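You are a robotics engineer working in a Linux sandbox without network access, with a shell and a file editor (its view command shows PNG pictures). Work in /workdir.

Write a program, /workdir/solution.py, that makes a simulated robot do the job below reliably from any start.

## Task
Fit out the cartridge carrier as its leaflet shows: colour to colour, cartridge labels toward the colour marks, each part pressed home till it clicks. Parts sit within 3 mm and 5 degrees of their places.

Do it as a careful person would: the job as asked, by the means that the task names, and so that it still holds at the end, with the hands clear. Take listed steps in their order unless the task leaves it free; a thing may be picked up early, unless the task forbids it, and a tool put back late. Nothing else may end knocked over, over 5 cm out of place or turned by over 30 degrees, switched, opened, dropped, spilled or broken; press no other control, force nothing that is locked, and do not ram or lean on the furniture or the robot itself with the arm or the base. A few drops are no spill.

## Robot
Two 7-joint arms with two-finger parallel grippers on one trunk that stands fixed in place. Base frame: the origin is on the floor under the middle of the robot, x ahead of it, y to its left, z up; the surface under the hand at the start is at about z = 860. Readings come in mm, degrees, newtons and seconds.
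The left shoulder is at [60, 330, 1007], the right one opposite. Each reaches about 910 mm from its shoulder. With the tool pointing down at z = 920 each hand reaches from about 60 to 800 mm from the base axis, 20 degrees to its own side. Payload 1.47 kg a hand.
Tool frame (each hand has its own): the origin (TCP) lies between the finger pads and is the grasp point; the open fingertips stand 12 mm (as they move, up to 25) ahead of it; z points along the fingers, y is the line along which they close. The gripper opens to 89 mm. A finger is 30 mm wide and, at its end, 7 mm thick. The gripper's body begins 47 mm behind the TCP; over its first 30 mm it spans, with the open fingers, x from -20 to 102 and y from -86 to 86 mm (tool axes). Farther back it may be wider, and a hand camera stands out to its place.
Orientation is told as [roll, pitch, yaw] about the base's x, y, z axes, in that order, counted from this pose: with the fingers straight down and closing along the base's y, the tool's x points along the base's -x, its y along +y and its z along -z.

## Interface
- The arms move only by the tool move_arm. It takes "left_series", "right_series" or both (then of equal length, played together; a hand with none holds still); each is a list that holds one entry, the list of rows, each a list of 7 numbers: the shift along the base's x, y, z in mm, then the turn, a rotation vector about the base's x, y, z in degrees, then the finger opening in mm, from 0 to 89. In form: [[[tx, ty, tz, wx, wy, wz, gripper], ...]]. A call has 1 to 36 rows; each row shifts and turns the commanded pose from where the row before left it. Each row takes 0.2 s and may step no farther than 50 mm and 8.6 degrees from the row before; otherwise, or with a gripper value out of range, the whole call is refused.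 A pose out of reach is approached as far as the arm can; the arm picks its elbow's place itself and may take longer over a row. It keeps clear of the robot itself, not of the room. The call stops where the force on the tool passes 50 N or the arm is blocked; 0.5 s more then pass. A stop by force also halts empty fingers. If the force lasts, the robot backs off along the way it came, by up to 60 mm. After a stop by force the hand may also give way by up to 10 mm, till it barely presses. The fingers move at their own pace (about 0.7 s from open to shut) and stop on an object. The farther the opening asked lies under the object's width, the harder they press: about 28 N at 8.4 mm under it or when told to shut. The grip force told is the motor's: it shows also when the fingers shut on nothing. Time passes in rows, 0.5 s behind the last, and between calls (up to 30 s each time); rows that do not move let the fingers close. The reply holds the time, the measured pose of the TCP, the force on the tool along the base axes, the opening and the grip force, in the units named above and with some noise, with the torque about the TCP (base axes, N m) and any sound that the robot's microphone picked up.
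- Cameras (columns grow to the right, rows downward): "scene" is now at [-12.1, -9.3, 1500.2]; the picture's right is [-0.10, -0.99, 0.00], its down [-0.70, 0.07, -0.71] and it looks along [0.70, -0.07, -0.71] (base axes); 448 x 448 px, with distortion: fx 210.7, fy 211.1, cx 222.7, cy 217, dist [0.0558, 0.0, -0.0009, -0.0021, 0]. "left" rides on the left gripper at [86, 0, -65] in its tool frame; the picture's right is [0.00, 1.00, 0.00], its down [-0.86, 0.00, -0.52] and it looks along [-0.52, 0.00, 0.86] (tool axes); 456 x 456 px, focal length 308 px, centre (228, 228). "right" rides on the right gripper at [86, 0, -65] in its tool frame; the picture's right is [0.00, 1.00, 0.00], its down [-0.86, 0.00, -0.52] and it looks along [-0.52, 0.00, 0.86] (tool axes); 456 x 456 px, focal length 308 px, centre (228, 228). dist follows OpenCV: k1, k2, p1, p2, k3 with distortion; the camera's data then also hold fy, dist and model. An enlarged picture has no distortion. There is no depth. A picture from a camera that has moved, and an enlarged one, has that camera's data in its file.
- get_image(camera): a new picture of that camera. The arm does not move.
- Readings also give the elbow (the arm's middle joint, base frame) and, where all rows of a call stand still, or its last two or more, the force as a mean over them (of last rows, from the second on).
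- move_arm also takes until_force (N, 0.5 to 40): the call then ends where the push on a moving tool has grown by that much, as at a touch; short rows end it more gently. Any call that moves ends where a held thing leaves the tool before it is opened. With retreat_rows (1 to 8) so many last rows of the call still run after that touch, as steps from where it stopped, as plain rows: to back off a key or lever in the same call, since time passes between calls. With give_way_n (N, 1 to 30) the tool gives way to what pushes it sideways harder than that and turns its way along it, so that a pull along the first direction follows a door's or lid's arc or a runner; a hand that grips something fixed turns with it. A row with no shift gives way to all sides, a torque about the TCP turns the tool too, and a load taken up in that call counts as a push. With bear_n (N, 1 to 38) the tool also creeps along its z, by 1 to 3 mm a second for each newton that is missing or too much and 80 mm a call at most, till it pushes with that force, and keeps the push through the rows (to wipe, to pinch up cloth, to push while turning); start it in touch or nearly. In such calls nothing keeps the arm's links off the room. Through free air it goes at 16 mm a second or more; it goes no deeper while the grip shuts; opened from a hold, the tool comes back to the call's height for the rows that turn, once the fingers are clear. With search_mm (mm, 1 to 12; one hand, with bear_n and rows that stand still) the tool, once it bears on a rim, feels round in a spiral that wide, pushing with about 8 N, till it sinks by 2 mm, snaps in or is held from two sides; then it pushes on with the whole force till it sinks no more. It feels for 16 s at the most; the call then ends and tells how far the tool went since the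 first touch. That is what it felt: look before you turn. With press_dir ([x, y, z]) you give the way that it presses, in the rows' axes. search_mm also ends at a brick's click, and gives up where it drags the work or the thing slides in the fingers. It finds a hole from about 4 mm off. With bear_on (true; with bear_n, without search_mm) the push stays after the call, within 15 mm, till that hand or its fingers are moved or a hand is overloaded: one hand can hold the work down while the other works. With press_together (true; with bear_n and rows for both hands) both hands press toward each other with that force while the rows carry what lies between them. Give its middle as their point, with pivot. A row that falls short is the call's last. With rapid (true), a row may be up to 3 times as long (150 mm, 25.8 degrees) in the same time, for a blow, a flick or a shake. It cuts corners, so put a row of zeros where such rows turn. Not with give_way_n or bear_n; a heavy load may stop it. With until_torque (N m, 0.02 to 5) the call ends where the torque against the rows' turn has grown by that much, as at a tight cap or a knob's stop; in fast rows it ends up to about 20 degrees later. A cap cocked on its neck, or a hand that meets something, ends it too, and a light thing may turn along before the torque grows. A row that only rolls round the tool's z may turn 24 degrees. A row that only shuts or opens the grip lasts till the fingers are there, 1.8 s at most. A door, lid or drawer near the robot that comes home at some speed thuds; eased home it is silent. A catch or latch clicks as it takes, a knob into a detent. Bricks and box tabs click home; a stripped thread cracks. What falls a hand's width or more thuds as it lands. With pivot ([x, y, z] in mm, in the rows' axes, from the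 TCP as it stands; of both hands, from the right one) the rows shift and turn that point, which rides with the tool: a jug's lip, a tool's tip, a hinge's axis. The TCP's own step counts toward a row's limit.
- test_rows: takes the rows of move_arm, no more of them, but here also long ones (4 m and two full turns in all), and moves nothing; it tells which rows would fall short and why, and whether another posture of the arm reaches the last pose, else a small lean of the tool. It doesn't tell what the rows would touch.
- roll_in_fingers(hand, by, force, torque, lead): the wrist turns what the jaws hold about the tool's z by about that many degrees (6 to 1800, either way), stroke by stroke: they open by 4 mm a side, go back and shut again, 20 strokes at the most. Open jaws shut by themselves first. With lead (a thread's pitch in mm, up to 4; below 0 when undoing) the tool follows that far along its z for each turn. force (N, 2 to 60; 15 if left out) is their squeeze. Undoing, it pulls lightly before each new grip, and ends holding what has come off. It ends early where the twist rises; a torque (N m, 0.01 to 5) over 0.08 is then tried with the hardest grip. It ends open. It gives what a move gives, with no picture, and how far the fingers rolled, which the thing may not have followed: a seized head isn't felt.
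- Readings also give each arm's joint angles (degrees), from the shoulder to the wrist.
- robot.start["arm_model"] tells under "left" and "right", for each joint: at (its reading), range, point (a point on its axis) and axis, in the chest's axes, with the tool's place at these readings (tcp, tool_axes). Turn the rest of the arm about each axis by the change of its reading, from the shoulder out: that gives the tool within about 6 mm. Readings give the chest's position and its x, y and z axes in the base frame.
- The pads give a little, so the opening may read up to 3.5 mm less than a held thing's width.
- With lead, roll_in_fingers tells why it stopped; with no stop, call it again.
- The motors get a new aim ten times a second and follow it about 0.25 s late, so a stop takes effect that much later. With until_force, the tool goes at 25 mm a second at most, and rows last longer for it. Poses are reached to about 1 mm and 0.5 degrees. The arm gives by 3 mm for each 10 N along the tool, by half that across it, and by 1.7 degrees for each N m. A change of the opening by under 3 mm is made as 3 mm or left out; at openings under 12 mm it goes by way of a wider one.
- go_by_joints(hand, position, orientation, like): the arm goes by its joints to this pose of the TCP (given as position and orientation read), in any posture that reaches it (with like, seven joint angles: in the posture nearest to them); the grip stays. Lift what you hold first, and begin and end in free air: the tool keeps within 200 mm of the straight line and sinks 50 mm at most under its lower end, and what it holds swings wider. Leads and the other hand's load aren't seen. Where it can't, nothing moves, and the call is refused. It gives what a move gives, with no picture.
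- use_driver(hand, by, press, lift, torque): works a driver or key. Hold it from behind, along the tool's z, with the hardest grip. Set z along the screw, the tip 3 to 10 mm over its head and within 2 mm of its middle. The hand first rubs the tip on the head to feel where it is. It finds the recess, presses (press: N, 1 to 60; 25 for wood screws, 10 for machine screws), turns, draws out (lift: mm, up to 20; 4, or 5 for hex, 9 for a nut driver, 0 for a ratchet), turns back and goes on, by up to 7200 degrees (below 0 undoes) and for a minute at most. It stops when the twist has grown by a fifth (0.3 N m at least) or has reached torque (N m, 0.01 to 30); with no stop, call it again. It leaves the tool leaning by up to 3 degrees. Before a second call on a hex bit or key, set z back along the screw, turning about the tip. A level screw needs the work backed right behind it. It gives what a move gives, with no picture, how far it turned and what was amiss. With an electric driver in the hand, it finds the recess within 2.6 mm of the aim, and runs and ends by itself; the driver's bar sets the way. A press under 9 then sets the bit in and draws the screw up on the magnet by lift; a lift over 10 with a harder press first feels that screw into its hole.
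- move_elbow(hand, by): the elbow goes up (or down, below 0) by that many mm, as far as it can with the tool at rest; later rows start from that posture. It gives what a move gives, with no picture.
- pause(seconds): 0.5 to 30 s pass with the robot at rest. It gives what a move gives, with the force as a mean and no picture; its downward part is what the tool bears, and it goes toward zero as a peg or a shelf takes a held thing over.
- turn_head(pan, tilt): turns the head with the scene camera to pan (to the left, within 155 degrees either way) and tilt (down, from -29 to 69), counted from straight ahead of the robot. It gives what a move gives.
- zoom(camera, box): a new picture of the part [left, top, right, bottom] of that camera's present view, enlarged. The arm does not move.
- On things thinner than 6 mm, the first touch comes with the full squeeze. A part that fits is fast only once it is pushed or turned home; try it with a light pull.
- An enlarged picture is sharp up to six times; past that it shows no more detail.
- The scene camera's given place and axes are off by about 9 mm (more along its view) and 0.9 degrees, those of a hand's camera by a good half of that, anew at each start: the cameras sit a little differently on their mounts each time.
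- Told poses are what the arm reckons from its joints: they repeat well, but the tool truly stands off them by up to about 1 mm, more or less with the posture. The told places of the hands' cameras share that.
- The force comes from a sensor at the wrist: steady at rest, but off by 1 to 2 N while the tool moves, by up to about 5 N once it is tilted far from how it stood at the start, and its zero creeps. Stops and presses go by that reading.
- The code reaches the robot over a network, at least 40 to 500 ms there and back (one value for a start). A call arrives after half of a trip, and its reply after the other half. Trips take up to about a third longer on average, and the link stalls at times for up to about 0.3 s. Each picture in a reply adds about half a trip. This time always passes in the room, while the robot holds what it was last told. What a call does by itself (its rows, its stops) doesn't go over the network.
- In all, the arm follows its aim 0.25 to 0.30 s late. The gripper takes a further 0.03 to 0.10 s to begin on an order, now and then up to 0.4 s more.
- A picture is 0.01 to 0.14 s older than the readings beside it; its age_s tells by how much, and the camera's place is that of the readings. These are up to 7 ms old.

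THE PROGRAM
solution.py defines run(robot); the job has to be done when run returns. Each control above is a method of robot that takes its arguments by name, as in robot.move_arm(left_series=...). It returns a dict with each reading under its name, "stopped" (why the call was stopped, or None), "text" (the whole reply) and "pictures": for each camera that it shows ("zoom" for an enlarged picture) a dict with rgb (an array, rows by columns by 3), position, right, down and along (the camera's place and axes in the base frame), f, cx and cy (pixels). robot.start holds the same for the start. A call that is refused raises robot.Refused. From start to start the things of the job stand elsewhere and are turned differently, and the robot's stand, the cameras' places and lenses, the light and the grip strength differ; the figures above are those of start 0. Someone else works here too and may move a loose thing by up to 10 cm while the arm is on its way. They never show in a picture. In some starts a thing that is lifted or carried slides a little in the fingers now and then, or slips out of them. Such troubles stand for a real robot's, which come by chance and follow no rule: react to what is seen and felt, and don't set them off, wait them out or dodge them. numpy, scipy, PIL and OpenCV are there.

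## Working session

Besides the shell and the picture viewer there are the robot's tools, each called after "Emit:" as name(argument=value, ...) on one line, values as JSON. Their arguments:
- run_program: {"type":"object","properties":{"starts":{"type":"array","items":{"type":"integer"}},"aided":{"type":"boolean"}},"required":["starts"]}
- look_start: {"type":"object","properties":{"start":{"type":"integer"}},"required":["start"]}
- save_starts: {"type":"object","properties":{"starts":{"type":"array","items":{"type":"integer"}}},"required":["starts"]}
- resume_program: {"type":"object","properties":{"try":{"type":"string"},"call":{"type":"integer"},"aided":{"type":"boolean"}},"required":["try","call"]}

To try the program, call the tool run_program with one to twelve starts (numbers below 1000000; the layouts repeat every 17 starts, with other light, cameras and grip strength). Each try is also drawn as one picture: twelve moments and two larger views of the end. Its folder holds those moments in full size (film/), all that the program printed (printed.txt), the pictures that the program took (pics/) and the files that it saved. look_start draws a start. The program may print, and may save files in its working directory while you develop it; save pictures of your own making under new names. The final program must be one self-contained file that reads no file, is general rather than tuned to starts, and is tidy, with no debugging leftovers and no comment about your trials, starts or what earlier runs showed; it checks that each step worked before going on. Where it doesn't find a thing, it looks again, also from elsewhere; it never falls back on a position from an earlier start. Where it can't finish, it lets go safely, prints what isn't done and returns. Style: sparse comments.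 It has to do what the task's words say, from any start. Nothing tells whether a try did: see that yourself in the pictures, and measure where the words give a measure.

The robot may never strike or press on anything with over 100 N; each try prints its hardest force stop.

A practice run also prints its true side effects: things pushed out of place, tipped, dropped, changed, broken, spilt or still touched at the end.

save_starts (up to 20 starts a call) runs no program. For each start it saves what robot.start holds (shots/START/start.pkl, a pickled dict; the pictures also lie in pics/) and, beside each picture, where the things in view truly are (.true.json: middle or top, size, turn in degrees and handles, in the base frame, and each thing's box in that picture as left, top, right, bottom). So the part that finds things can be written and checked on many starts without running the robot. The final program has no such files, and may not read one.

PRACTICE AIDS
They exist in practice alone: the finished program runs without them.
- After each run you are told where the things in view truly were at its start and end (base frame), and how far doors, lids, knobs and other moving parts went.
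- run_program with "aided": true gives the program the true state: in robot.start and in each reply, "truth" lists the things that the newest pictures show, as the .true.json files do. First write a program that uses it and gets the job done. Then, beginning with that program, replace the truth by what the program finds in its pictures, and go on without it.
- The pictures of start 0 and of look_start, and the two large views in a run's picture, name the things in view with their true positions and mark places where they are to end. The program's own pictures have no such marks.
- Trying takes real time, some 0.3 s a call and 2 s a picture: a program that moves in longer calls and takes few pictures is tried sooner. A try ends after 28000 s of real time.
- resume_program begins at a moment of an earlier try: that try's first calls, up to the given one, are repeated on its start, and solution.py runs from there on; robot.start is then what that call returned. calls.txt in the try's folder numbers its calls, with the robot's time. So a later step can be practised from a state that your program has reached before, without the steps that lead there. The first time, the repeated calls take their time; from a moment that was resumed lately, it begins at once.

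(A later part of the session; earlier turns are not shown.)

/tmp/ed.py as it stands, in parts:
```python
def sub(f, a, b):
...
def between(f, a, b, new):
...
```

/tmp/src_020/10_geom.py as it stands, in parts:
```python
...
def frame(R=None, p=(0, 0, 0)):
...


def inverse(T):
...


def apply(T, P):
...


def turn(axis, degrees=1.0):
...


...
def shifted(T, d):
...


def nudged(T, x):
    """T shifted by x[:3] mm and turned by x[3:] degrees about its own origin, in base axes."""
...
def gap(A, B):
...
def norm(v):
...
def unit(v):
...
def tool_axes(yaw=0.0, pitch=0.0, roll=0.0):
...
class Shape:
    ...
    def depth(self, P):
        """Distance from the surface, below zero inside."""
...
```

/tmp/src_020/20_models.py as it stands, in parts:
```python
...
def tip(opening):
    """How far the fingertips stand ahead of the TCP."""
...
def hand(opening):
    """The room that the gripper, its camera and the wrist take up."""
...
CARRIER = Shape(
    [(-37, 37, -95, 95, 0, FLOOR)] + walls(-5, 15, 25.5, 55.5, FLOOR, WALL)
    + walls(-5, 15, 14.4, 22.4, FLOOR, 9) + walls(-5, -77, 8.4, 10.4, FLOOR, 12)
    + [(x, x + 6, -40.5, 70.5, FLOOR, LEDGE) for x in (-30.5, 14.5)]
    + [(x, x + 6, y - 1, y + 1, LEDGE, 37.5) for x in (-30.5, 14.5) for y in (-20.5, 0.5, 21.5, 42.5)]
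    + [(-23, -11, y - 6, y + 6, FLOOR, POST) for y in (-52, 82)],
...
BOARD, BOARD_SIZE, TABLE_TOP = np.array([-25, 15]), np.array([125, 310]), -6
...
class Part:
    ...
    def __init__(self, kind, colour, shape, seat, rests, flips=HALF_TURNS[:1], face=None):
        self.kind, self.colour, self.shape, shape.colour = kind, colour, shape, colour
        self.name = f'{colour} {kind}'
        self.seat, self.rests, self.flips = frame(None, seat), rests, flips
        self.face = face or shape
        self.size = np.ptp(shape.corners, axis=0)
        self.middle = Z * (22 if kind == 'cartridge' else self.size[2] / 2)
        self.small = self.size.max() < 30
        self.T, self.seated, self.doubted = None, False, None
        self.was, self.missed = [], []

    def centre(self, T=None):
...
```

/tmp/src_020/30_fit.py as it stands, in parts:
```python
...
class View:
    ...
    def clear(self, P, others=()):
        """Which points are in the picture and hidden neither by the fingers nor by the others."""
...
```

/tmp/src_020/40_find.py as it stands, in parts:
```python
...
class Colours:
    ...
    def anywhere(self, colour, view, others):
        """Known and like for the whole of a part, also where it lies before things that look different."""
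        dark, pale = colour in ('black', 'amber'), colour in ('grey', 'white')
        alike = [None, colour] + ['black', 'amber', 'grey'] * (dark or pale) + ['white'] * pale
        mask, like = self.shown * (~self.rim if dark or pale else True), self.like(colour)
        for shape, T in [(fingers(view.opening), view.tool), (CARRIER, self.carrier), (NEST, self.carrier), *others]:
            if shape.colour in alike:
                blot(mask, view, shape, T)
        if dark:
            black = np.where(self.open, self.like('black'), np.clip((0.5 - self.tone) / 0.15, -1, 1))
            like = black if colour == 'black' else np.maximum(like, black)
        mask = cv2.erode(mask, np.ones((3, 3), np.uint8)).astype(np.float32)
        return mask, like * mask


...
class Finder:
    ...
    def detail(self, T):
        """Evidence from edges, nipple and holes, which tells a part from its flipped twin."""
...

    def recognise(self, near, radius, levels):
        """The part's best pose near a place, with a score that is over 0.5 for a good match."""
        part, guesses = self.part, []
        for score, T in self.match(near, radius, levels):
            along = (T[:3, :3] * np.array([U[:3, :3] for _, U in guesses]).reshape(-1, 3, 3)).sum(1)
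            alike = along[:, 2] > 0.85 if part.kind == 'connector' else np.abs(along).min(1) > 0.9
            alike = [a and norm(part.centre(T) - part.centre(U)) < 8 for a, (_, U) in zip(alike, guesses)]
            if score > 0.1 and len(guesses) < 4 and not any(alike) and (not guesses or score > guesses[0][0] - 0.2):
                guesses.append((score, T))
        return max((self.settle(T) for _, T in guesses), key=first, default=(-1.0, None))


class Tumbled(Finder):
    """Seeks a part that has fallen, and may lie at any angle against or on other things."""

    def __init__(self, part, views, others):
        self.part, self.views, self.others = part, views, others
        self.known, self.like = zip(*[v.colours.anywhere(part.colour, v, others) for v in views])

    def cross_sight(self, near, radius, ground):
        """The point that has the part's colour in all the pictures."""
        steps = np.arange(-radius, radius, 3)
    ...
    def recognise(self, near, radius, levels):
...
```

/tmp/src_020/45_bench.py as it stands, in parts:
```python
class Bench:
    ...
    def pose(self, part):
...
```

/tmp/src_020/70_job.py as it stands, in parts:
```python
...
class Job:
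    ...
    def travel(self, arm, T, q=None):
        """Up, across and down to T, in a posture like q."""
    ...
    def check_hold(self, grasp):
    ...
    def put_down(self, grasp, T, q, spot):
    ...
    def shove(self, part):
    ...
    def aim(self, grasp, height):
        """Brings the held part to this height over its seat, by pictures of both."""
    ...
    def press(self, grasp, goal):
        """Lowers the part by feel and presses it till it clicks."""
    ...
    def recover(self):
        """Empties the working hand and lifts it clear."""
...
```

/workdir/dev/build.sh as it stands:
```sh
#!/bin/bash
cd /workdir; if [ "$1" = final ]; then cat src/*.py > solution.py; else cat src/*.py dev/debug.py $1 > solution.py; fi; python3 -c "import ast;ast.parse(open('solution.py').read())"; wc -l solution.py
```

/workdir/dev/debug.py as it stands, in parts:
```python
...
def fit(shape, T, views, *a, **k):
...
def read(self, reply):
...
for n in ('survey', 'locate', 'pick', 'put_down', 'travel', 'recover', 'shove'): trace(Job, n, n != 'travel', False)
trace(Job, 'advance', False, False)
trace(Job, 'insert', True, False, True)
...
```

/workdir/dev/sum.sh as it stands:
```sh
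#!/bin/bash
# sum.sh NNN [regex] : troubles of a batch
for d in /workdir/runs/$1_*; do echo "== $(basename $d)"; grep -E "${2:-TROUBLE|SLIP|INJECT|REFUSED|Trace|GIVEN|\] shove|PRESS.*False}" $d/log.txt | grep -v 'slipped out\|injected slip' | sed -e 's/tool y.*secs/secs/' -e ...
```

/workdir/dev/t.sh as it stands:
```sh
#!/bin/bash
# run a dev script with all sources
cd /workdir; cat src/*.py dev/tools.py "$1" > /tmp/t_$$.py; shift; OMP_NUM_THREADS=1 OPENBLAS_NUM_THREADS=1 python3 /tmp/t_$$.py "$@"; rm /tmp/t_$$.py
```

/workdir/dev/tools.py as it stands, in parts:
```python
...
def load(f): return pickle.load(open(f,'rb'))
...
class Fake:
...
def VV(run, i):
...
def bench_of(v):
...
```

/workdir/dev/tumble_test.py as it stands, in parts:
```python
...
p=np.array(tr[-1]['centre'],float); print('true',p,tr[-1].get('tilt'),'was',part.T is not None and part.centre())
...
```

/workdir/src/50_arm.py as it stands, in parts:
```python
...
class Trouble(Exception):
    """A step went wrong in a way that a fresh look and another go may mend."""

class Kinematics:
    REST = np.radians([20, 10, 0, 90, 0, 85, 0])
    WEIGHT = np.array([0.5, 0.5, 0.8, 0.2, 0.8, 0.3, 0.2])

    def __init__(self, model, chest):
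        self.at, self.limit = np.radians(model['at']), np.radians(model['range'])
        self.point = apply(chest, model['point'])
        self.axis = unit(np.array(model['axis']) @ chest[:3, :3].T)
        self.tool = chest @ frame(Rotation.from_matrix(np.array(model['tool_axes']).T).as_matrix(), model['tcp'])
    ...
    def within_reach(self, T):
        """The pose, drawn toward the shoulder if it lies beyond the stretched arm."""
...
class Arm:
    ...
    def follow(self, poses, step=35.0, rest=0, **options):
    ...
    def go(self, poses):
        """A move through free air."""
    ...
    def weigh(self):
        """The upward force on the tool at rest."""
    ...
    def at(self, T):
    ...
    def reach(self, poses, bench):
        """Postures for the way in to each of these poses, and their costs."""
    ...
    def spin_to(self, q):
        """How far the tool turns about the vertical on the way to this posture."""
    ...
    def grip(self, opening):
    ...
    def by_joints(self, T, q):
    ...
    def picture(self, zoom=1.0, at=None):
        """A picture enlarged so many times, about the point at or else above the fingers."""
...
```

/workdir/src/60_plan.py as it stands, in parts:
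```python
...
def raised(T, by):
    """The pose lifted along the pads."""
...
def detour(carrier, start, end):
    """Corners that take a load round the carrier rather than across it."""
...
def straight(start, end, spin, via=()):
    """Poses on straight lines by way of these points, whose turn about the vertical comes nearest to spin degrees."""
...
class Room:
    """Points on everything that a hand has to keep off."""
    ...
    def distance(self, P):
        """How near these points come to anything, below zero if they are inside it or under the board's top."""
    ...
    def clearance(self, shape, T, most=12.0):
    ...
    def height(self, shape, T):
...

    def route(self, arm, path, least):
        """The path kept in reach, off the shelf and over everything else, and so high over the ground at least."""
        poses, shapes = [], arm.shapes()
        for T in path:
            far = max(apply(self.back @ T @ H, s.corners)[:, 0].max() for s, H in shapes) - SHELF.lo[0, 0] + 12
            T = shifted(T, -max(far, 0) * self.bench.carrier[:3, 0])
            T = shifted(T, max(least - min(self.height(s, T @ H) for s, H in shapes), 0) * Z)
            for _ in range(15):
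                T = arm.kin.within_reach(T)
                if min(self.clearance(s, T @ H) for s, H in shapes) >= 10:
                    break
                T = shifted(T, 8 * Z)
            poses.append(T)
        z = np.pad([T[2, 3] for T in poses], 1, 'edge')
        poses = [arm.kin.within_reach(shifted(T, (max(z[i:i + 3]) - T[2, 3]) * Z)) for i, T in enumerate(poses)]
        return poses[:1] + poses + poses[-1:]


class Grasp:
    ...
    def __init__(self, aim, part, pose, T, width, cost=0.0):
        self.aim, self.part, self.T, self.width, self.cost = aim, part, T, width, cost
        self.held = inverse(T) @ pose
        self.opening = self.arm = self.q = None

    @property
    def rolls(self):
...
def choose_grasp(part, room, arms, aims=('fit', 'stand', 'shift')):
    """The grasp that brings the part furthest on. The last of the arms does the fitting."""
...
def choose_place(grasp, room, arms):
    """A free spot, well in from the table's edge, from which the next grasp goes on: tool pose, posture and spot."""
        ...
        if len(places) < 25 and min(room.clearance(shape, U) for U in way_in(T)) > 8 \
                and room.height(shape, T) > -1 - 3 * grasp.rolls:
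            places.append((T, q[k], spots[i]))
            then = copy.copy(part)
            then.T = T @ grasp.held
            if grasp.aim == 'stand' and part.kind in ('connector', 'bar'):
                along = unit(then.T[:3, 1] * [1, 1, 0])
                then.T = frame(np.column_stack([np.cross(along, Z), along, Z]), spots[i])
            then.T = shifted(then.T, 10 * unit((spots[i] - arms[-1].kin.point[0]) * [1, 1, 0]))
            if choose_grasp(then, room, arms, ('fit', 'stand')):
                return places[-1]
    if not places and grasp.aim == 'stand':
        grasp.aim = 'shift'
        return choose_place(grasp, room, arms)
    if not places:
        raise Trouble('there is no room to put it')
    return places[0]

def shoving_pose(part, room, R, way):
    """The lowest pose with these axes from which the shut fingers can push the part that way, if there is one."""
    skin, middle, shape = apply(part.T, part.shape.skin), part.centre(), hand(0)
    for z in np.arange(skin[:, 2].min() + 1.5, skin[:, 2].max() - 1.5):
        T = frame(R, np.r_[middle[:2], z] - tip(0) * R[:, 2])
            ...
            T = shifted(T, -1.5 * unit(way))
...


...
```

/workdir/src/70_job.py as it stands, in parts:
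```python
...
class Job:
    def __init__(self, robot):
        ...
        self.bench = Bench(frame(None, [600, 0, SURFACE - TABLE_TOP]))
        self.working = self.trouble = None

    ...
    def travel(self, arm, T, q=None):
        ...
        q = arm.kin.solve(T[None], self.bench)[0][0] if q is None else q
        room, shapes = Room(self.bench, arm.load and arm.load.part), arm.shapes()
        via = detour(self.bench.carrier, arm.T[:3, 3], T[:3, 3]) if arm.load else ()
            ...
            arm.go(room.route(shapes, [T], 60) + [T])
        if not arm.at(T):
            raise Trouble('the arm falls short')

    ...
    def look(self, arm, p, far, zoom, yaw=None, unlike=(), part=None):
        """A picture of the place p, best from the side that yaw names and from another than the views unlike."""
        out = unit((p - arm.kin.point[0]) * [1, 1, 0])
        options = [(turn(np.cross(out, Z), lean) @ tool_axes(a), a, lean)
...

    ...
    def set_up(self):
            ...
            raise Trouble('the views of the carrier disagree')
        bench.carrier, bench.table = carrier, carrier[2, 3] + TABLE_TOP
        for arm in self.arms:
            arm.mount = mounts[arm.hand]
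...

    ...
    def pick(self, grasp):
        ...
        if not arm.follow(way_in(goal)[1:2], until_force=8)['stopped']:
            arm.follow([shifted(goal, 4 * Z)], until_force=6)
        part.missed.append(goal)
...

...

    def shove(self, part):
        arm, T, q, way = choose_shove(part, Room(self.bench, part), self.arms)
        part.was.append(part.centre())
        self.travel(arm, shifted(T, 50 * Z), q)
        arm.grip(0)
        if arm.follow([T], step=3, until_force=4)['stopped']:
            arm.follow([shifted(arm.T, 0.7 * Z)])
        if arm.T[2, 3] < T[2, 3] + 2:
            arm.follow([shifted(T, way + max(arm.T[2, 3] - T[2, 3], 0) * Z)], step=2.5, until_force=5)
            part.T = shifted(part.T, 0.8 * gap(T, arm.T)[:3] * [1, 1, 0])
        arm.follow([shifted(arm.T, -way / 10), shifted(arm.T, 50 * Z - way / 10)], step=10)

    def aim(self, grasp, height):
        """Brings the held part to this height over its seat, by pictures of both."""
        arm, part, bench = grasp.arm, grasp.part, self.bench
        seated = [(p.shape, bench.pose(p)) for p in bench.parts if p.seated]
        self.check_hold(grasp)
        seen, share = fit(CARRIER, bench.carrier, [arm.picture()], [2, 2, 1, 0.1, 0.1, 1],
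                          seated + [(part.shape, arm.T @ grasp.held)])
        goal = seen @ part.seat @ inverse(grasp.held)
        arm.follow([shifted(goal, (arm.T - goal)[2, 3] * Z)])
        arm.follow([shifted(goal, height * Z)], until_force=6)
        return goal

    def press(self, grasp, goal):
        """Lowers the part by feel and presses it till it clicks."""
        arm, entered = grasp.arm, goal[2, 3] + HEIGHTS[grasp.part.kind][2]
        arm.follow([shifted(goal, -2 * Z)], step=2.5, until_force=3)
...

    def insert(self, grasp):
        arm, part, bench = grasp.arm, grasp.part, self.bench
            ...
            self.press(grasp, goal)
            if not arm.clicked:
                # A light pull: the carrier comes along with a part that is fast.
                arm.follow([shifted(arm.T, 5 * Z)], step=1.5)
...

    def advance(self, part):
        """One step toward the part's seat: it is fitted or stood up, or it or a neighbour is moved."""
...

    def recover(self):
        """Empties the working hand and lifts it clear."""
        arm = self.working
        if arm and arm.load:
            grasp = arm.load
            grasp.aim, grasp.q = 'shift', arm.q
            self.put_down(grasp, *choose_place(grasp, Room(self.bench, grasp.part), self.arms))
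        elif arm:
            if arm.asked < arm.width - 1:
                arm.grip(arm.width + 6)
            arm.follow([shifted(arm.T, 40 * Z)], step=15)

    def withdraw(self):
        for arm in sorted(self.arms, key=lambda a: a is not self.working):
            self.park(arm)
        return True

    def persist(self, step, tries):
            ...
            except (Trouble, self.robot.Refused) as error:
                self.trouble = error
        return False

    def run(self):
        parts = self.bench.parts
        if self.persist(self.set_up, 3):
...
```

```bash
cd /workdir; cat > /tmp/e2.py <<'P'
import sys; sys.path.insert(0,'/tmp')
from ed import *
sub('60_plan.py','arms[-1].kin.point[0]','arms[-1].kin.shoulder')
sub('70_job.py','arm.kin.point[0]','arm.kin.shoulder')
between('70_job.py','        room, shapes = Room(self.bench, arm.load','        if not arm.at(T):\n            raise','''        room = Room(self.bench, arm.load and arm.load.part)
        via = detour(self.bench.carrier, arm.T[:3, 3], T[:3, 3]) if arm.load else ()
        arm.go(room.route(arm, straight(arm.T, T, arm.spin_to(q), via), 30 if arm.load else 60) + [T])
        if not arm.at(T) or (not arm.load and np.abs(arm.q - q).max() > 0.9):
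            arm.go(room.route(arm, [arm.T], 135))
            arm.by_joints(room.route(arm, [T], 135)[0], q)
            arm.go(room.route(arm, [T], 60) + [T])
''')
sub('70_job.py','arm.follow([shifted(goal, 4 * Z)], until_force=6)','arm.follow([raised(goal, 4)], until_force=6)')
# shoving
between('60_plan.py','def shoving_pose',None,'''def pushing(part, room, R, way):
    """The lowest pose with these axes from which the shut fingers can push the part that way, and their stroke."""
    skin, middle, shape = apply(part.T, part.shape.skin), part.centre(), hand(0)
    highest = middle[2] + 1.5 if part.kind == 'connector' else skin[:, 2].max() - 1.5
    for z in np.arange(skin[:, 2].min() + 2.5, highest):
        T = frame(R, np.r_[middle[:2], z] - tip(0) * R[:, 2])
        while shape.depth(apply(inverse(T), skin)).min() < 2.5:
            T = shifted(T, -1.5 * unit(way))
        if room.admits(shape, T, way):
            return T, way


def rolling(part, room, R, way):
    """The pose with these axes in which the shut fingertips rest on a lying connector, and the stroke that rolls it."""
    along = way - (way @ R[:, 2]) * R[:, 2]
    T = frame(R, apply(part.T, 6.5 * Z) - along / 2 - (6.5 + tip(0)) * R[:, 2])
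    if abs(unit(way) @ R[:, 0]) > 0.85 and room.admits(hand(0), T, way + along):
        return T, way + along


def choose_shove(part, room, arms):
    """A way to move the part toward free room: arm, posture, pose, stroke, whether it rolls, and the part's move."""
    skin, options = apply(part.T, part.shape.skin), []
    moves = [(pushing, (20 if part.small else 28) * turn(Z, angle) @ X) for angle in range(0, 360, 30)]
    if part.kind == 'connector' and abs(part.T[2, 2]) < 0.3:
        moves += [(rolling, far * unit(np.cross(Z, part.T[:3, 2]))) for far in (14, -14, 8, -8)]
    for means, way in moves:
        gaps = [room.distance(skin + s * way) for s in (0, 0.15, 0.3, 0.6, 0.9)]
        angle = np.degrees(np.arctan2(way[1], way[0]))
        axes = [turn(Y, -lean) @ tool_axes(angle + yaw) for lean in (0, 14) for yaw in range(0, 360, 90)]
        plans = [plan for R in axes if min(gaps) > min(gaps[0], 3) - 0.5 for plan in [means(part, room, R, way)] if plan]
        goal = part.centre() + way
        price = 8 * (means is pushing) - min(gaps[-1], 20) / 2 + sum(15 * (norm(goal - p) < 3) for p in part.sent)
        price += sum(15 * (norm(goal - p) < 0.9 * norm(way)) for p in part.was)
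        for arm in arms if plans else ():
            q, cost = arm.reach([T for T, _ in plans], room.bench)
            cost += [price + T[2, 3] / 2 + 10 * abs(T[0, 2]) for T, _ in plans]
            options += [(c, arm, posture, *plan, means is rolling, way) for c, posture, plan in zip(cost, q, plans)]
    best = min(options, key=first, default=[np.inf])
    if np.isinf(best[0]):
        part.missed.clear()
        raise Trouble('there is no way to take it')
    return best[1:]
''')
sub('60_plan.py','''    def route(self, arm''','''    def admits(self, shape, T, stroke):
        """Whether the shape can come down to T and make this stroke."""
        path = [shifted(T, d) for d in (30 * Z, 12 * Z, 0, stroke / 2, stroke)]
        return all(self.height(shape, U) > 1.5 and self.clearance(shape, U, 2) > 1 for U in path)

    def route(self, arm''')
sub('20_models.py','self.was, self.missed = [], []','self.was, self.sent, self.missed = [], [], []')
between('70_job.py','    def shove(self','    def aim(self','''    def shove(self, part):
        arm, q, T, stroke, rolls, way = choose_shove(part, Room(self.bench, part), self.arms)
        part.was.append(part.centre())
        part.sent.append(part.centre() + way)
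        self.travel(arm, shifted(T, 50 * Z), q)
        arm.grip(0)
        arm.follow([shifted(T, 6 * Z)], step=5, until_force=4)
        touched = arm.follow([shifted(T, -2 * rolls * Z)], step=1, until_force=3)['stopped']
        if arm.T[2, 3] < T[2, 3] + 2:
            if rolls:
                arm.follow([shifted(arm.T, stroke)], step=1.5, bear_n=3)
            else:
                arm.follow([shifted(arm.T, Z * bool(touched) + d) for d in (0, stroke)], step=2.5, until_force=8)
            part.T = shifted(part.T, 0.8 * way * norm(gap(T, arm.T)[:2]) / norm(stroke))
        arm.follow([shifted(arm.T, 3 * Z - way / 10 * (not rolls)), shifted(arm.T, 50 * Z)], step=10)

''')
between('70_job.py','    def aim(self','    def press(self','''    def aim(self, grasp, height):
        """Brings the held part to this height over its seat, by pictures of both."""
        arm, part, bench = grasp.arm, grasp.part, self.bench
        self.check_hold(grasp)
        hiding = [(p.shape, bench.pose(p)) for p in bench.parts if p.seated] + [(part.shape, arm.T @ grasp.held)]
        T, share = fit(CARRIER, self.seen, [arm.picture()], [1, 1, 0.04, 0.01, 0.01, 0.1], hiding,
                       (1.5, 1.5, 1, 0.8, 0.5, 0.5), prior=bench.carrier)
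        if share > 0.25 and norm(gap(bench.carrier, T)[:3]) < 4:
            self.seen = T
        goal = self.seen @ part.seat @ inverse(grasp.held)
        arm.follow([shifted(goal, (arm.T - goal)[2, 3] * Z)])
        arm.follow([shifted(goal, height * Z)], until_force=6)
        return goal

''')
sub('70_job.py','''        bench.carrier, bench.table = carrier, carrier[2, 3] + TABLE_TOP
''','''        self.seen, bench.carrier, bench.table = carrier, carrier, carrier[2, 3] + TABLE_TOP
''')
sub('70_job.py','self.working = self.trouble = None','self.working = self.trouble = self.seen = None')
between('70_job.py','            if not arm.clicked:\n                # A light','    def advance','''            fast = arm.clicked or self.holds(arm, free)
            if fast and not arm.clicked:
                self.press(grasp, goal)
            if fast:
                part.seated = arm.clicked or arm.T[2, 3] < goal[2, 3] + 2
                arm.grip(grasp.width + 4)
            arm.follow([shifted(arm.T, (goal[2, 3] + high - arm.T[2, 3]) * Z)], step=15)
            if part.seated:
                return
            if fast:
                raise Jammed('it is stuck short of its seat')
        raise Trouble('it does not go home')

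''')
sub('70_job.py','''    def insert(self, grasp):''','''    def holds(self, arm, free):
        """A light pull: the carrier's weight comes along with a part that is fast."""
        arm.follow([shifted(arm.T, 5 * Z)], step=1.5)
        return arm.weigh() < free - 0.9 or arm.clicked

    def insert(self, grasp):''')
sub('50_arm.py','''class Kinematics:''','''class Jammed(Exception):
    """Going on would do harm."""


class Kinematics:''')
between('70_job.py','    def recover(self','    def withdraw','''    def recover(self):
        """Empties the working hand and lifts it clear."""
        arm = self.working
        grasp = arm and arm.load
        if grasp and not grasp.given_up:
            grasp.aim, grasp.q, grasp.given_up = 'shift', arm.q, True
            self.put_down(grasp, *choose_place(grasp, Room(self.bench, grasp.part), self.arms))
        elif arm:
            if grasp:
                arm.follow([shifted(arm.T, (self.bench.table - arm.T[2, 3]) * Z)], step=4, until_force=4)
            if arm.asked < arm.width - 1:
                arm.grip(arm.width + 6)
            arm.follow([arm.kin.within_reach(shifted(arm.T, 40 * Z))], step=15)

''')
sub('60_plan.py','        self.opening = self.arm = self.q = None\n','        self.opening = self.arm = self.q = None\n        self.given_up = False\n')
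sub('70_job.py','''                self.trouble = error
        return False''','''                self.trouble = error
            except Jammed as error:
                self.trouble = error
                break
        return False''')
# tumbled
between('40_find.py','    def recognise(self, near, radius, levels):\n        part, ground, random',None,'''    def recognise(self, near, radius, levels):
        part, ground, random = self.part, min(levels), np.random.default_rng(0)
        middle, base = self.cross_sight(near, radius + 30, ground), frame(None, -part.middle)
        rays, turned = self.rays(middle, ground), []

        def overlap(M):
            return self.overlap(M @ base, rays, ground)

        guesses = [frame(R, middle) for R in Rotation.random(300, random).as_matrix()]
        for M in sorted(guesses, key=overlap, reverse=True)[:6]:
            for spread in np.geomspace(1, 0.1, 24):
                steps = random.normal(size=(12, 6)) * spread * np.repeat([part.size.max() ** 0.5 * 0.6, 12], 3)
                M = max([M] + [nudged(M, x) for x in steps * (random.random((12, 6)) < 0.6)], key=overlap)
            turned += [M @ frame(R) for R in Rotation.create_group('O').as_matrix()]
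        starts = [part.T] if part.T is not None and norm(part.centre() - middle) < 30 else []
        for T in [M @ base for M in sorted(turned, key=overlap, reverse=True)]:
            if len(starts) < 24 and all(norm(gap(T, U) / np.repeat([3, 10], 3)) > 1 for U in starts):
                starts.append(T)
        fits = [fit(part.shape, T, self.views, [2, 2, 2, 6, 6, 6], self.others, (2, 2, 1.5, 1.5, 1, 0.8))[0] for T in starts]
        return max(((self.overlap(T, rays, ground) + 0.8 * self.detail(T), T) for T in fits), key=first)
''')
sub('40_find.py','''        alike = [None, colour] + ['black', 'amber', 'grey'] * (dark or pale) + ['white'] * pale
''','''        alike = [None, colour] + ['black', 'amber', 'grey', 'white'] * (dark or pale)
''')
sub('40_find.py','            if shape.colour in alike:','            if shape.colour in alike and not (dark and shape is CARRIER):')
P
python3 /tmp/e2.py; sed -i 's/^    b = j.bench; b.carrier = s\[.carrier.\];/    b = j.bench; j.seen = b.carrier = s["carrier"];/' dev/debug.py; dev/t.sh dev/tt2.py;  for a in "165 167" "172 174" "179 181"; do dev/t.sh dev/tumble_test.py 020_start33 'pink cartridge' $a | tail -1; done
```

```text
25 prior [587.96 -52.01 912.44] 17 ov 0.63 det 0.34 | found [587.96 -52.01 912.44] 17 ov 0.63 det 0.34
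32 prior [587.86 -51.95 912.25] 16 ov 0.57 det 0.38 | found [587.86 -51.95 912.25] 16 ov 0.57 det 0.38
39 prior [584.89 -51.15 904.34] 110 ov 0.45 det -0.01 | found [590.13 -50.06 926.03] 149 ov 0.59 det -0.08
46 prior [587.58 -52.14 912.29] 17 ov 0.57 det 0.47 | found [587.58 -52.14 912.29] 17 ov 0.57 det 0.47
53 prior [588.75 -52.02 916.3 ] 154 ov 0.65 det -0.08 | found [587.76 -52.31 913.09] 10 ov 0.65 det 0.09
60 prior [587.86 -52.09 912.27] 16 ov 0.57 det 0.36 | found [587.86 -52.09 912.27] 16 ov 0.57 det 0.36
Tumbled 1.17 detail 0.41 [ 0.03 -0.15  0.16] tilt 46 8.3s
Tumbled 1.09 detail 0.34 [ 0.29 -0.35 -0.25] tilt 49 9.7s
Tumbled 1.07 detail 0.32 [-0.18  0.17  0.15] tilt 50 11.2s
```

```bash
cd /workdir; sed -i "s/^trace(Job, 'advance', False, False)/trace(Job, 'advance', False, False)/" dev/debug.py; dev/build.sh; python3 -c "import ast;ast.parse(open('solution.py').read())"; dev/t.sh dev/layout_test.py 020_start27 020_start29 2>&1 | tail -30 | cut -c1-200
```

```text
1936 solution.py
Traceback (most recent call last):
  File "/tmp/t_7272.py", line 1846, in <module>
    tr=truth(int(run.split('start')[1]))
  File "/tmp/t_7272.py", line 1831, in truth
    for t in json.load(open(f'/workdir/shots/{s}/pics/000_{c}.true.json'))['things']: T.setdefault(t['name'],t)
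                       ~~~~^^^^^^^^^^^^^^^^^^^^^^^^^^^^^^^^^^^^^^^^^^^^^^
FileNotFoundError: [Errno 2] No such file or directory: '/workdir/shots/27/pics/000_scene.true.json'
```

```bash
cd /workdir; cat > dev/shove_test.py <<'P'
for spec in sys.argv[1:]:
    run,i,name=spec.split(':'); v=VV(run,int(i)); b=bench_of(v); part=next(p for p in b.parts if p.name==name+' connector')
    arms=[Arm(Fake(0),h) for h in ('left','right')]; t=time.time()
    for k in range(3):
        room=Room(b,part)
        g=choose_grasp(part,room,arms)
        if g: print('   then',g.aim,g.arm.hand); break
        arm,q,T,stroke,rolls,way=choose_shove(part,room,arms)
        print(spec,part.centre(),part.T[:3,2],arm.hand,T[:3,3],T[:3,2],T[:3,0],stroke,rolls,'%.1fs'%(time.time()-t))
        part.was.append(part.centre()); part.T=shifted(part.T,way)
P
dev/t.sh dev/shove_test.py 020_start27:181:pink 020_start29:138:black 020_start31:189:pink
```

```text
020_start27:181:pink [679.51 -83.48 866.13] [-0.53  0.85 -0.06] right [676.75 -92.27 897.35] [ 0.  0. -1.] [-0.85 -0.53  0.  ] [23.73 14.87  0.  ] True 9.1s
   then shift right
020_start29:138:black [ 687.14 -188.97  866.44] [-0.75  0.66 -0.06] right [ 688.96 -195.94  897.66] [ 0.  0. -1.] [-0.66 -0.75  0.  ] [10.62 11.97  0.  ] True 5.9s
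   then shift right
   then stand left
```

Emit:
run_program(starts=[34,38,40,44,45,46,47,50], aided=true)

```text
start 34: the program ran to its end; ended at 1797 s after 757 calls; force stops 0; side effects: none; picture: runs/022_start34/film.png
truly, at the start (base frame, mm): print head middle [509.0, -341.0, 874.0], turned 102.0 degrees; strip sensor middle [503.0, -237.0, 874.0], turned -176.0 degrees; black cartridge middle [803.0, 18.0, 873.0], turned -177.0 degrees; grey cartridge middle [532.0, 78.0, 875.0], turned 75.0 degrees; blue cartridge middle [694.0, -64.0, 892.0], turned 21.0 degrees; pink cartridge middle [599.0, 108.0, 875.0], turned 10.0 degrees; yellow cartridge middle [537.0, 169.0, 875.0], turned 22.0 degrees; black tube connector middle [640.0, -317.0, 872.0], turned -173.0 degrees; grey tube connector middle [689.0, -388.0, 872.0], turned 172.0 degrees; blue tube connector middle [580.0, -296.0, 872.0], turned -21.0 degrees; pink tube connector middle [455.0, -120.0, 866.0], turned -129.0 degrees; yellow tube connector middle [610.0, -378.0, 872.0], turned -180.0 degrees; clamp bar middle [518.0, -100.0, 872.0], turned -90.0 degrees; green job board middle [596.0, -100.0, 867.0], turned -90.0 degrees; carrier body middle [621.0, -115.0, 903.0], turned -90.0 degrees
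truly, at the end (base frame, mm): strip sensor middle [617.0, -191.0, 882.0], turned -90.0 degrees; black cartridge middle [617.0, -57.0, 913.0], turned -90.0 degrees; grey cartridge middle [617.0, -82.0, 913.0], turned -90.0 degrees; blue cartridge middle [617.0, -103.0, 913.0], turned -90.0 degrees; pink cartridge middle [617.0, -124.0, 913.0], turned -90.0 degrees; yellow cartridge middle [617.0, -145.0, 913.0], turned -90.0 degrees; black tube connector middle [630.0, -57.0, 943.0], turned -160.0 degrees; pink tube connector middle [630.0, -124.0, 943.0], turned -20.0 degrees; clamp bar middle [605.0, -99.0, 937.0], turned 90.0 degrees; teal t-shirt middle [608.0, 330.0, 882.0], its own corners (two of the hem, then the upper outer ends) [[557.0, 307.0, 863.0], [612.0, 336.0, 862.0], [640.0, 268.0, 861.0], [564.0, 445.0, 861.0]], the middle of its top edge [653.0, 365.0, 862.0], 22% lying open; folded teal t-shirt middle [611.0, -544.0, 891.0], turned -89.0 degrees; folded teal t-shirt middle [621.0, -540.0, 870.0], turned -91.0 degrees
Every part clicked home.
seated 13 calls 757 sim 1797.2 real 1302

start 38: the program ran to its end; ended at 1835 s after 828 calls; force stops 0; side effects: none; picture: runs/022_start38/film.png
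truly, at the start (base frame, mm): print head middle [452.0, -231.0, 874.0], turned 169.0 degrees; strip sensor middle [502.0, -135.0, 874.0], turned 72.0 degrees; black cartridge middle [525.0, 72.0, 879.0], turned 94.0 degrees; grey cartridge middle [469.0, 67.0, 875.0], turned 23.0 degrees; blue cartridge middle [468.0, 214.0, 875.0], turned -108.0 degrees; pink cartridge middle [690.0, 80.0, 872.0], turned 0.0 degrees; yellow cartridge middle [634.0, 168.0, 875.0], turned -1.0 degrees; black tube connector middle [499.0, -341.0, 872.0], turned -30.0 degrees; grey tube connector middle [687.0, -277.0, 866.0], turned -45.0 degrees; blue tube connector middle [446.0, -177.0, 872.0], turned -154.0 degrees; pink tube connector middle [545.0, -210.0, 872.0], turned -171.0 degrees; yellow tube connector middle [614.0, -228.0, 872.0], turned -44.0 degrees; clamp bar middle [468.0, -50.0, 872.0], turned -90.0 degrees; carrier body middle [571.0, -65.0, 903.0], turned -90.0 degrees; green job board middle [546.0, -50.0, 867.0], turned -90.0 degrees; teal t-shirt middle [558.0, 380.0, 882.0], its own corners (two of the hem, then the upper outer ends) [[507.0, 357.0, 863.0], [562.0, 386.0, 862.0], [590.0, 318.0, 861.0], [514.0, 495.0, 861.0]], the middle of its top edge [603.0, 415.0, 862.0], 22% lying open
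truly, at the end (base frame, mm): strip sensor middle [567.0, -141.0, 882.0], turned -90.0 degrees; black cartridge middle [567.0, -7.0, 913.0], turned -90.0 degrees; grey cartridge middle [567.0, -32.0, 913.0], turned -90.0 degrees; blue cartridge middle [567.0, -53.0, 913.0], turned -90.0 degrees; pink cartridge middle [567.0, -74.0, 913.0], turned -90.0 degrees; yellow cartridge middle [567.0, -95.0, 913.0], turned -90.0 degrees; grey tube connector middle [580.0, -31.0, 944.0], turned 75.0 degrees; blue tube connector middle [580.0, -53.0, 943.0], turned 18.0 degrees; pink tube connector middle [580.0, -74.0, 943.0], turned -101.0 degrees; yellow tube connector middle [580.0, -95.0, 943.0], turned -3.0 degrees; clamp bar middle [555.0, -49.0, 937.0], turned 90.0 degrees; teal t-shirt middle [558.0, 380.0, 882.0], its own corners (two of the hem, then the upper outer ends) [[507.0, 357.0, 863.0], [562.0, 386.0, 862.0], [590.0, 318.0, 861.0], [514.0, 495.0, 861.0]], the middle of its top edge [603.0, 415.0, 862.0], 22% lying open; folded teal t-shirt middle [561.0, -494.0, 891.0], turned -89.0 degrees; folded teal t-shirt middle [571.0, -490.0, 870.0], turned -91.0 degrees
Every part clicked home.
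seated 13 calls 828 sim 1834.8 real 1317

start 40: the program ran to its end; ended at 1486 s after 676 calls; force stops 0; side effects: none; picture: runs/022_start40/film.png
truly, at the start (base frame, mm): print head middle [594.0, -205.0, 874.0], turned -37.0 degrees; strip sensor middle [443.0, -335.0, 874.0], turned 88.0 degrees; black cartridge middle [517.0, 224.0, 879.0], turned -51.0 degrees; grey cartridge middle [531.0, 134.0, 875.0], turned -32.0 degrees; blue cartridge middle [480.0, 165.0, 875.0], turned -143.0 degrees; pink cartridge middle [625.0, 225.0, 875.0], turned -167.0 degrees; yellow cartridge middle [531.0, 71.0, 875.0], turned -56.0 degrees; black tube connector middle [496.0, -179.0, 872.0], turned -168.0 degrees; grey tube connector middle [480.0, 79.0, 872.0], turned 83.0 degrees; blue tube connector middle [515.0, -136.0, 872.0], turned -70.0 degrees; pink tube connector middle [468.0, -211.0, 872.0], turned 77.0 degrees; yellow tube connector middle [647.0, -228.0, 872.0], turned 31.0 degrees; clamp bar middle [468.0, -50.0, 872.0], turned -90.0 degrees; green job board middle [546.0, -50.0, 867.0], turned -90.0 degrees; carrier body middle [571.0, -65.0, 903.0], turned -90.0 degrees; teal t-shirt middle [558.0, 380.0, 882.0], its own corners (two of the hem, then the upper outer ends) [[507.0, 357.0, 863.0], [562.0, 386.0, 862.0], [590.0, 318.0, 861.0], [514.0, 495.0, 861.0]], the middle of its top edge [603.0, 415.0, 862.0], 22% lying open
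truly, at the end (base frame, mm): print head middle [567.0, -49.0, 878.0], turned -90.0 degrees; strip sensor middle [567.0, -141.0, 882.0], turned -90.0 degrees; black cartridge middle [567.0, -7.0, 913.0], turned -90.0 degrees; grey cartridge middle [567.0, -32.0, 913.0], turned -90.0 degrees; blue cartridge middle [567.0, -53.0, 913.0], turned -90.0 degrees; pink cartridge middle [567.0, -74.0, 913.0], turned -90.0 degrees; yellow cartridge middle [567.0, -95.0, 913.0], turned -90.0 degrees; black tube connector middle [580.0, -7.0, 943.0], turned 84.0 degrees; grey tube connector middle [580.0, -32.0, 943.0], turned 18.0 degrees; blue tube connector middle [580.0, -53.0, 943.0], turned -40.0 degrees; pink tube connector middle [580.0, -74.0, 943.0], turned 41.0 degrees; yellow tube connector middle [580.0, -95.0, 943.0], turned 38.0 degrees; clamp bar middle [555.0, -49.0, 937.0], turned 90.0 degrees; teal t-shirt middle [558.0, 380.0, 882.0], its own corners (two of the hem, then the upper outer ends) [[507.0, 357.0, 863.0], [562.0, 386.0, 862.0], [590.0, 318.0, 861.0], [514.0, 495.0, 861.0]], the middle of its top edge [603.0, 415.0, 862.0], 22% lying open; folded teal t-shirt middle [561.0, -494.0, 891.0], turned -89.0 degrees; folded teal t-shirt middle [571.0, -490.0, 870.0], turned -91.0 degrees
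Every part clicked home.
seated 13 calls 676 sim 1486.2 real 1183

start 44: the program ran to its end; ended at 1755 s after 816 calls; force stops 0; side effects: none; picture: runs/022_start44/film.png
truly, at the start (base frame, mm): print head middle [689.0, 92.0, 868.0], turned 93.0 degrees; strip sensor middle [508.0, -63.0, 874.0], turned -163.0 degrees; black cartridge middle [575.0, 150.0, 879.0], turned -107.0 degrees; grey cartridge middle [474.0, -175.0, 875.0], turned 50.0 degrees; blue cartridge middle [474.0, 163.0, 875.0], turned 178.0 degrees; pink cartridge middle [640.0, 167.0, 875.0], turned -166.0 degrees; yellow cartridge middle [551.0, 61.0, 875.0], turned 98.0 degrees; black tube connector middle [457.0, -99.0, 872.0], turned -62.0 degrees; grey tube connector middle [498.0, -314.0, 872.0], turned -176.0 degrees; blue tube connector middle [512.0, -274.0, 872.0], turned -166.0 degrees; pink tube connector middle [681.0, -83.0, 866.0], turned -161.0 degrees; yellow tube connector middle [549.0, -259.0, 872.0], turned -159.0 degrees; clamp bar middle [495.0, 45.0, 872.0], turned -84.0 degrees; carrier body middle [571.0, -65.0, 903.0], turned -90.0 degrees; green job board middle [546.0, -50.0, 867.0], turned -90.0 degrees
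truly, at the end (base frame, mm): print head middle [567.0, -49.0, 878.0], turned 90.0 degrees; strip sensor middle [567.0, -141.0, 882.0], turned 90.0 degrees; black cartridge middle [566.0, -7.0, 913.0], turned -90.0 degrees; grey cartridge middle [566.0, -32.0, 913.0], turned -90.0 degrees; blue cartridge middle [567.0, -53.0, 913.0], turned -90.0 degrees; pink cartridge middle [567.0, -74.0, 913.0], turned -90.0 degrees; yellow cartridge middle [567.0, -95.0, 913.0], turned -90.0 degrees; black tube connector middle [579.0, -7.0, 943.0], turned 55.0 degrees; grey tube connector middle [580.0, -32.0, 943.0], turned 45.0 degrees; pink tube connector middle [580.0, -74.0, 943.0], turned -159.0 degrees; clamp bar middle [555.0, -49.0, 937.0], turned 90.0 degrees; teal t-shirt middle [558.0, 380.0, 882.0], its own corners (two of the hem, then the upper outer ends) [[507.0, 357.0, 863.0], [562.0, 386.0, 862.0], [590.0, 318.0, 861.0], [514.0, 495.0, 861.0]], the middle of its top edge [603.0, 415.0, 862.0], 22% lying open; folded teal t-shirt middle [561.0, -494.0, 891.0], turned -89.0 degrees; folded teal t-shirt middle [571.0, -490.0, 870.0], turned -91.0 degrees
Every part clicked home.
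seated 13 calls 816 sim 1754.9 real 1345

start 45: the program ran to its end; ended at 1476 s after 647 calls; force stops 0; side effects: none; picture: runs/022_start45/film.png
truly, at the start (base frame, mm): print head middle [639.0, -216.0, 874.0], turned -11.0 degrees; strip sensor middle [443.0, -223.0, 874.0], turned -144.0 degrees; black cartridge middle [611.0, 151.0, 879.0], turned -81.0 degrees; grey cartridge middle [500.0, -61.0, 875.0], turned -166.0 degrees; blue cartridge middle [461.0, 208.0, 875.0], turned 22.0 degrees; pink cartridge middle [574.0, 213.0, 875.0], turned 152.0 degrees; yellow cartridge middle [516.0, 113.0, 875.0], turned 66.0 degrees; black tube connector middle [585.0, -193.0, 872.0], turned -131.0 degrees; grey tube connector middle [504.0, -104.0, 872.0], turned 174.0 degrees; blue tube connector middle [463.0, -291.0, 872.0], turned 157.0 degrees; pink tube connector middle [406.0, -308.0, 866.0], turned -53.0 degrees; yellow tube connector middle [408.0, -159.0, 866.0], turned 167.0 degrees; clamp bar middle [459.0, -41.0, 872.0], turned -90.0 degrees; green job board middle [546.0, -50.0, 867.0], turned -90.0 degrees; carrier body middle [571.0, -65.0, 903.0], turned -90.0 degrees; teal t-shirt middle [558.0, 380.0, 882.0], its own corners (two of the hem, then the upper outer ends) [[507.0, 357.0, 863.0], [562.0, 386.0, 862.0], [590.0, 318.0, 861.0], [514.0, 495.0, 861.0]], the middle of its top edge [603.0, 415.0, 862.0], 22% lying open
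truly, at the end (base frame, mm): print head middle [567.0, -49.0, 878.0], turned -90.0 degrees; strip sensor middle [567.0, -141.0, 882.0], turned -90.0 degrees; black cartridge middle [567.0, -7.0, 913.0], turned -90.0 degrees; grey cartridge middle [567.0, -32.0, 913.0], turned -90.0 degrees; blue cartridge middle [567.0, -53.0, 913.0], turned -90.0 degrees; pink cartridge middle [567.0, -74.0, 913.0], turned -90.0 degrees; yellow cartridge middle [567.0, -95.0, 913.0], turned -90.0 degrees; black tube connector middle [580.0, -7.0, 943.0], turned 25.0 degrees; grey tube connector middle [580.0, -32.0, 943.0], turned -104.0 degrees; clamp bar middle [555.0, -49.0, 937.0], turned 90.0 degrees; teal t-shirt middle [558.0, 380.0, 882.0], its own corners (two of the hem, then the upper outer ends) [[507.0, 357.0, 863.0], [562.0, 386.0, 862.0], [590.0, 318.0, 861.0], [514.0, 495.0, 861.0]], the middle of its top edge [603.0, 415.0, 862.0], 22% lying open; folded teal t-shirt middle [561.0, -494.0, 891.0], turned -89.0 degrees; folded teal t-shirt middle [571.0, -490.0, 870.0], turned -91.0 degrees
Every part clicked home.
seated 13 calls 647 sim 1476.3 real 1061

start 46: the program ran to its end; ended at 1969 s after 775 calls; force stops 0; side effects: none; picture: runs/022_start46/film.png
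truly, at the start (base frame, mm): print head middle [585.0, -246.0, 874.0], turned -73.0 degrees; strip sensor middle [623.0, -336.0, 874.0], turned 91.0 degrees; black cartridge middle [562.0, 220.0, 879.0], turned -102.0 degrees; grey cartridge middle [544.0, 165.0, 875.0], turned -139.0 degrees; blue cartridge middle [491.0, 147.0, 875.0], turned -54.0 degrees; pink cartridge middle [573.0, 88.0, 875.0], turned -99.0 degrees; yellow cartridge middle [641.0, 80.0, 875.0], turned -167.0 degrees; black tube connector middle [684.0, -188.0, 866.0], turned -156.0 degrees; grey tube connector middle [633.0, -206.0, 872.0], turned 97.0 degrees; blue tube connector middle [440.0, -80.0, 872.0], turned 35.0 degrees; pink tube connector middle [521.0, -249.0, 872.0], turned -18.0 degrees; yellow tube connector middle [439.0, 52.0, 872.0], turned -92.0 degrees; clamp bar middle [514.0, -82.0, 872.0], turned -91.0 degrees; carrier body middle [571.0, -65.0, 903.0], turned -90.0 degrees; green job board middle [546.0, -50.0, 867.0], turned -90.0 degrees; teal t-shirt middle [558.0, 380.0, 882.0], its own corners (two of the hem, then the upper outer ends) [[507.0, 357.0, 863.0], [562.0, 386.0, 862.0], [590.0, 318.0, 861.0], [514.0, 495.0, 861.0]], the middle of its top edge [603.0, 415.0, 862.0], 22% lying open
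truly, at the end (base frame, mm): strip sensor middle [567.0, -141.0, 882.0], turned -89.0 degrees; black cartridge middle [567.0, -7.0, 913.0], turned -90.0 degrees; grey cartridge middle [567.0, -32.0, 913.0], turned -90.0 degrees; blue cartridge middle [567.0, -53.0, 913.0], turned -90.0 degrees; pink cartridge middle [567.0, -74.0, 913.0], turned -90.0 degrees; yellow cartridge middle [567.0, -95.0, 913.0], turned -90.0 degrees; black tube connector middle [580.0, -7.0, 943.0], turned 88.0 degrees; blue tube connector middle [580.0, -53.0, 943.0], turned -57.0 degrees; yellow tube connector middle [580.0, -95.0, 943.0], turned -92.0 degrees; clamp bar middle [555.0, -49.0, 937.0], turned -90.0 degrees; teal t-shirt middle [558.0, 380.0, 882.0], its own corners (two of the hem, then the upper outer ends) [[507.0, 357.0, 863.0], [562.0, 386.0, 862.0], [590.0, 318.0, 861.0], [514.0, 495.0, 861.0]], the middle of its top edge [603.0, 415.0, 862.0], 22% lying open; folded teal t-shirt middle [561.0, -494.0, 891.0], turned -89.0 degrees; folded teal t-shirt middle [571.0, -490.0, 870.0], turned -91.0 degrees
Every part clicked home.
seated 13 calls 775 sim 1968.9 real 1365

start 47: the program ran to its end; ended at 1700 s after 693 calls; force stops 0; side effects: none; picture: runs/022_start47/film.png
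truly, at the start (base frame, mm): print head middle [474.0, -287.0, 874.0], turned -23.0 degrees; strip sensor middle [646.0, -122.0, 874.0], turned 140.0 degrees; black cartridge middle [643.0, -17.0, 892.0], turned -26.0 degrees; grey cartridge middle [472.0, -170.0, 875.0], turned -89.0 degrees; blue cartridge middle [487.0, 91.0, 875.0], turned 55.0 degrees; pink cartridge middle [538.0, 237.0, 875.0], turned -72.0 degrees; yellow cartridge middle [579.0, 144.0, 875.0], turned -17.0 degrees; black tube connector middle [683.0, -320.0, 866.0], turned 151.0 degrees; grey tube connector middle [544.0, -232.0, 872.0], turned -53.0 degrees; blue tube connector middle [402.0, -215.0, 866.0], turned -80.0 degrees; pink tube connector middle [501.0, -124.0, 872.0], turned -164.0 degrees; yellow tube connector middle [402.0, -108.0, 866.0], turned 179.0 degrees; clamp bar middle [468.0, -50.0, 872.0], turned -90.0 degrees; carrier body middle [571.0, -65.0, 903.0], turned -90.0 degrees; green job board middle [546.0, -50.0, 867.0], turned -90.0 degrees
truly, at the end (base frame, mm): print head middle [567.0, -49.0, 878.0], turned -90.0 degrees; strip sensor middle [567.0, -141.0, 882.0], turned -90.0 degrees; black cartridge middle [567.0, -7.0, 913.0], turned -90.0 degrees; grey cartridge middle [567.0, -32.0, 913.0], turned -90.0 degrees; blue cartridge middle [567.0, -53.0, 913.0], turned -90.0 degrees; pink cartridge middle [567.0, -74.0, 913.0], turned -90.0 degrees; yellow cartridge middle [567.0, -95.0, 913.0], turned -90.0 degrees; black tube connector middle [580.0, -7.0, 943.0], turned -34.0 degrees; grey tube connector middle [580.0, -31.0, 943.0], turned 15.0 degrees; blue tube connector middle [580.0, -53.0, 944.0], turned -155.0 degrees; pink tube connector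 middle [580.0, -74.0, 944.0], turned -89.0 degrees; yellow tube connector middle [580.0, -95.0, 943.0], turned -106.0 degrees; clamp bar middle [555.0, -49.0, 937.0], turned 90.0 degrees; teal t-shirt middle [558.0, 380.0, 882.0], its own corners (two of the hem, then the upper outer ends) [[507.0, 357.0, 863.0], [562.0, 386.0, 862.0], [590.0, 318.0, 861.0], [514.0, 495.0, 861.0]], the middle of its top edge [603.0, 415.0, 862.0], 22% lying open; folded teal t-shirt middle [561.0, -494.0, 891.0], turned -89.0 degrees; folded teal t-shirt middle [571.0, -490.0, 870.0], turned -91.0 degrees
Every part clicked home.
seated 13 calls 693 sim 1700.1 real 1182

start 50: the program ran to its end; ended at 1771 s after 834 calls; force stops 0; side effects: none; picture: runs/022_start50/film.png
truly, at the start (base frame, mm): print head middle [644.0, -281.0, 874.0], turned 83.0 degrees; strip sensor middle [485.0, -289.0, 874.0], turned 47.0 degrees; black cartridge middle [490.0, -78.0, 879.0], turned -156.0 degrees; grey cartridge middle [526.0, 79.0, 875.0], turned 68.0 degrees; blue cartridge middle [613.0, 151.0, 875.0], turned -73.0 degrees; pink cartridge middle [575.0, 215.0, 875.0], turned -170.0 degrees; yellow cartridge middle [471.0, 139.0, 875.0], turned 107.0 degrees; black tube connector middle [440.0, -191.0, 872.0], turned -10.0 degrees; grey tube connector middle [632.0, -342.0, 872.0], turned 84.0 degrees; blue tube connector middle [493.0, -340.0, 872.0], turned 49.0 degrees; pink tube connector middle [508.0, -228.0, 872.0], turned -79.0 degrees; yellow tube connector middle [478.0, 84.0, 872.0], turned 54.0 degrees; clamp bar middle [643.0, -19.0, 872.0], turned -99.0 degrees; carrier body middle [571.0, -65.0, 903.0], turned -90.0 degrees; green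 job board middle [546.0, -50.0, 867.0], turned -90.0 degrees
truly, at the end (base frame, mm): strip sensor middle [566.0, -141.0, 882.0], turned -90.0 degrees; black cartridge middle [566.0, -7.0, 913.0], turned -90.0 degrees; grey cartridge middle [566.0, -32.0, 913.0], turned -90.0 degrees; blue cartridge middle [566.0, -53.0, 913.0], turned -90.0 degrees; pink cartridge middle [566.0, -74.0, 913.0], turned -90.0 degrees; yellow cartridge middle [566.0, -95.0, 913.0], turned -90.0 degrees; black tube connector middle [579.0, -7.0, 943.0], turned 95.0 degrees; blue tube connector middle [579.0, -53.0, 943.0], turned -20.0 degrees; clamp bar middle [554.0, -49.0, 937.0], turned -90.0 degrees; teal t-shirt middle [558.0, 380.0, 882.0], its own corners (two of the hem, then the upper outer ends) [[507.0, 357.0, 863.0], [562.0, 386.0, 862.0], [590.0, 318.0, 861.0], [514.0, 495.0, 861.0]], the middle of its top edge [603.0, 415.0, 862.0], 22% lying open; folded teal t-shirt middle [561.0, -494.0, 891.0], turned -89.0 degrees; folded teal t-shirt middle [571.0, -490.0, 870.0], turned -91.0 degrees
Every part clicked home.
seated 13 calls 834 sim 1771.3 real 1296
```

```bash
cd /workdir; dev/sum.sh 022 | cut -c1-700; rm -rf /tmp/src_022; cp -r src /tmp/src_022
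```

```text
== 022_start34
611 shove pink connector
== 022_start38
493 shove grey connector; 532 SLIP grey connector stand part at [ 496.1 -278.4 913.4] secs since; 702 SLIP pink connector stand part at [ 479.7 -238.8 912.5] secs since
== 022_start40

== 022_start44
651 shove pink connector
== 022_start45
499 shove pink connector
== 022_start46
431 shove black connector
== 022_start47
494 shove blue connector
== 022_start50
63 SLIP amber head fit part at [ 655.5 -152.4 904.6] secs since grip 3; 504 SLIP black connector stand part at [ 585.5 -277. 909.7] secs since; 730 SLIP yellow connector stand part at [481. 92.9 906.3] secs since g
```

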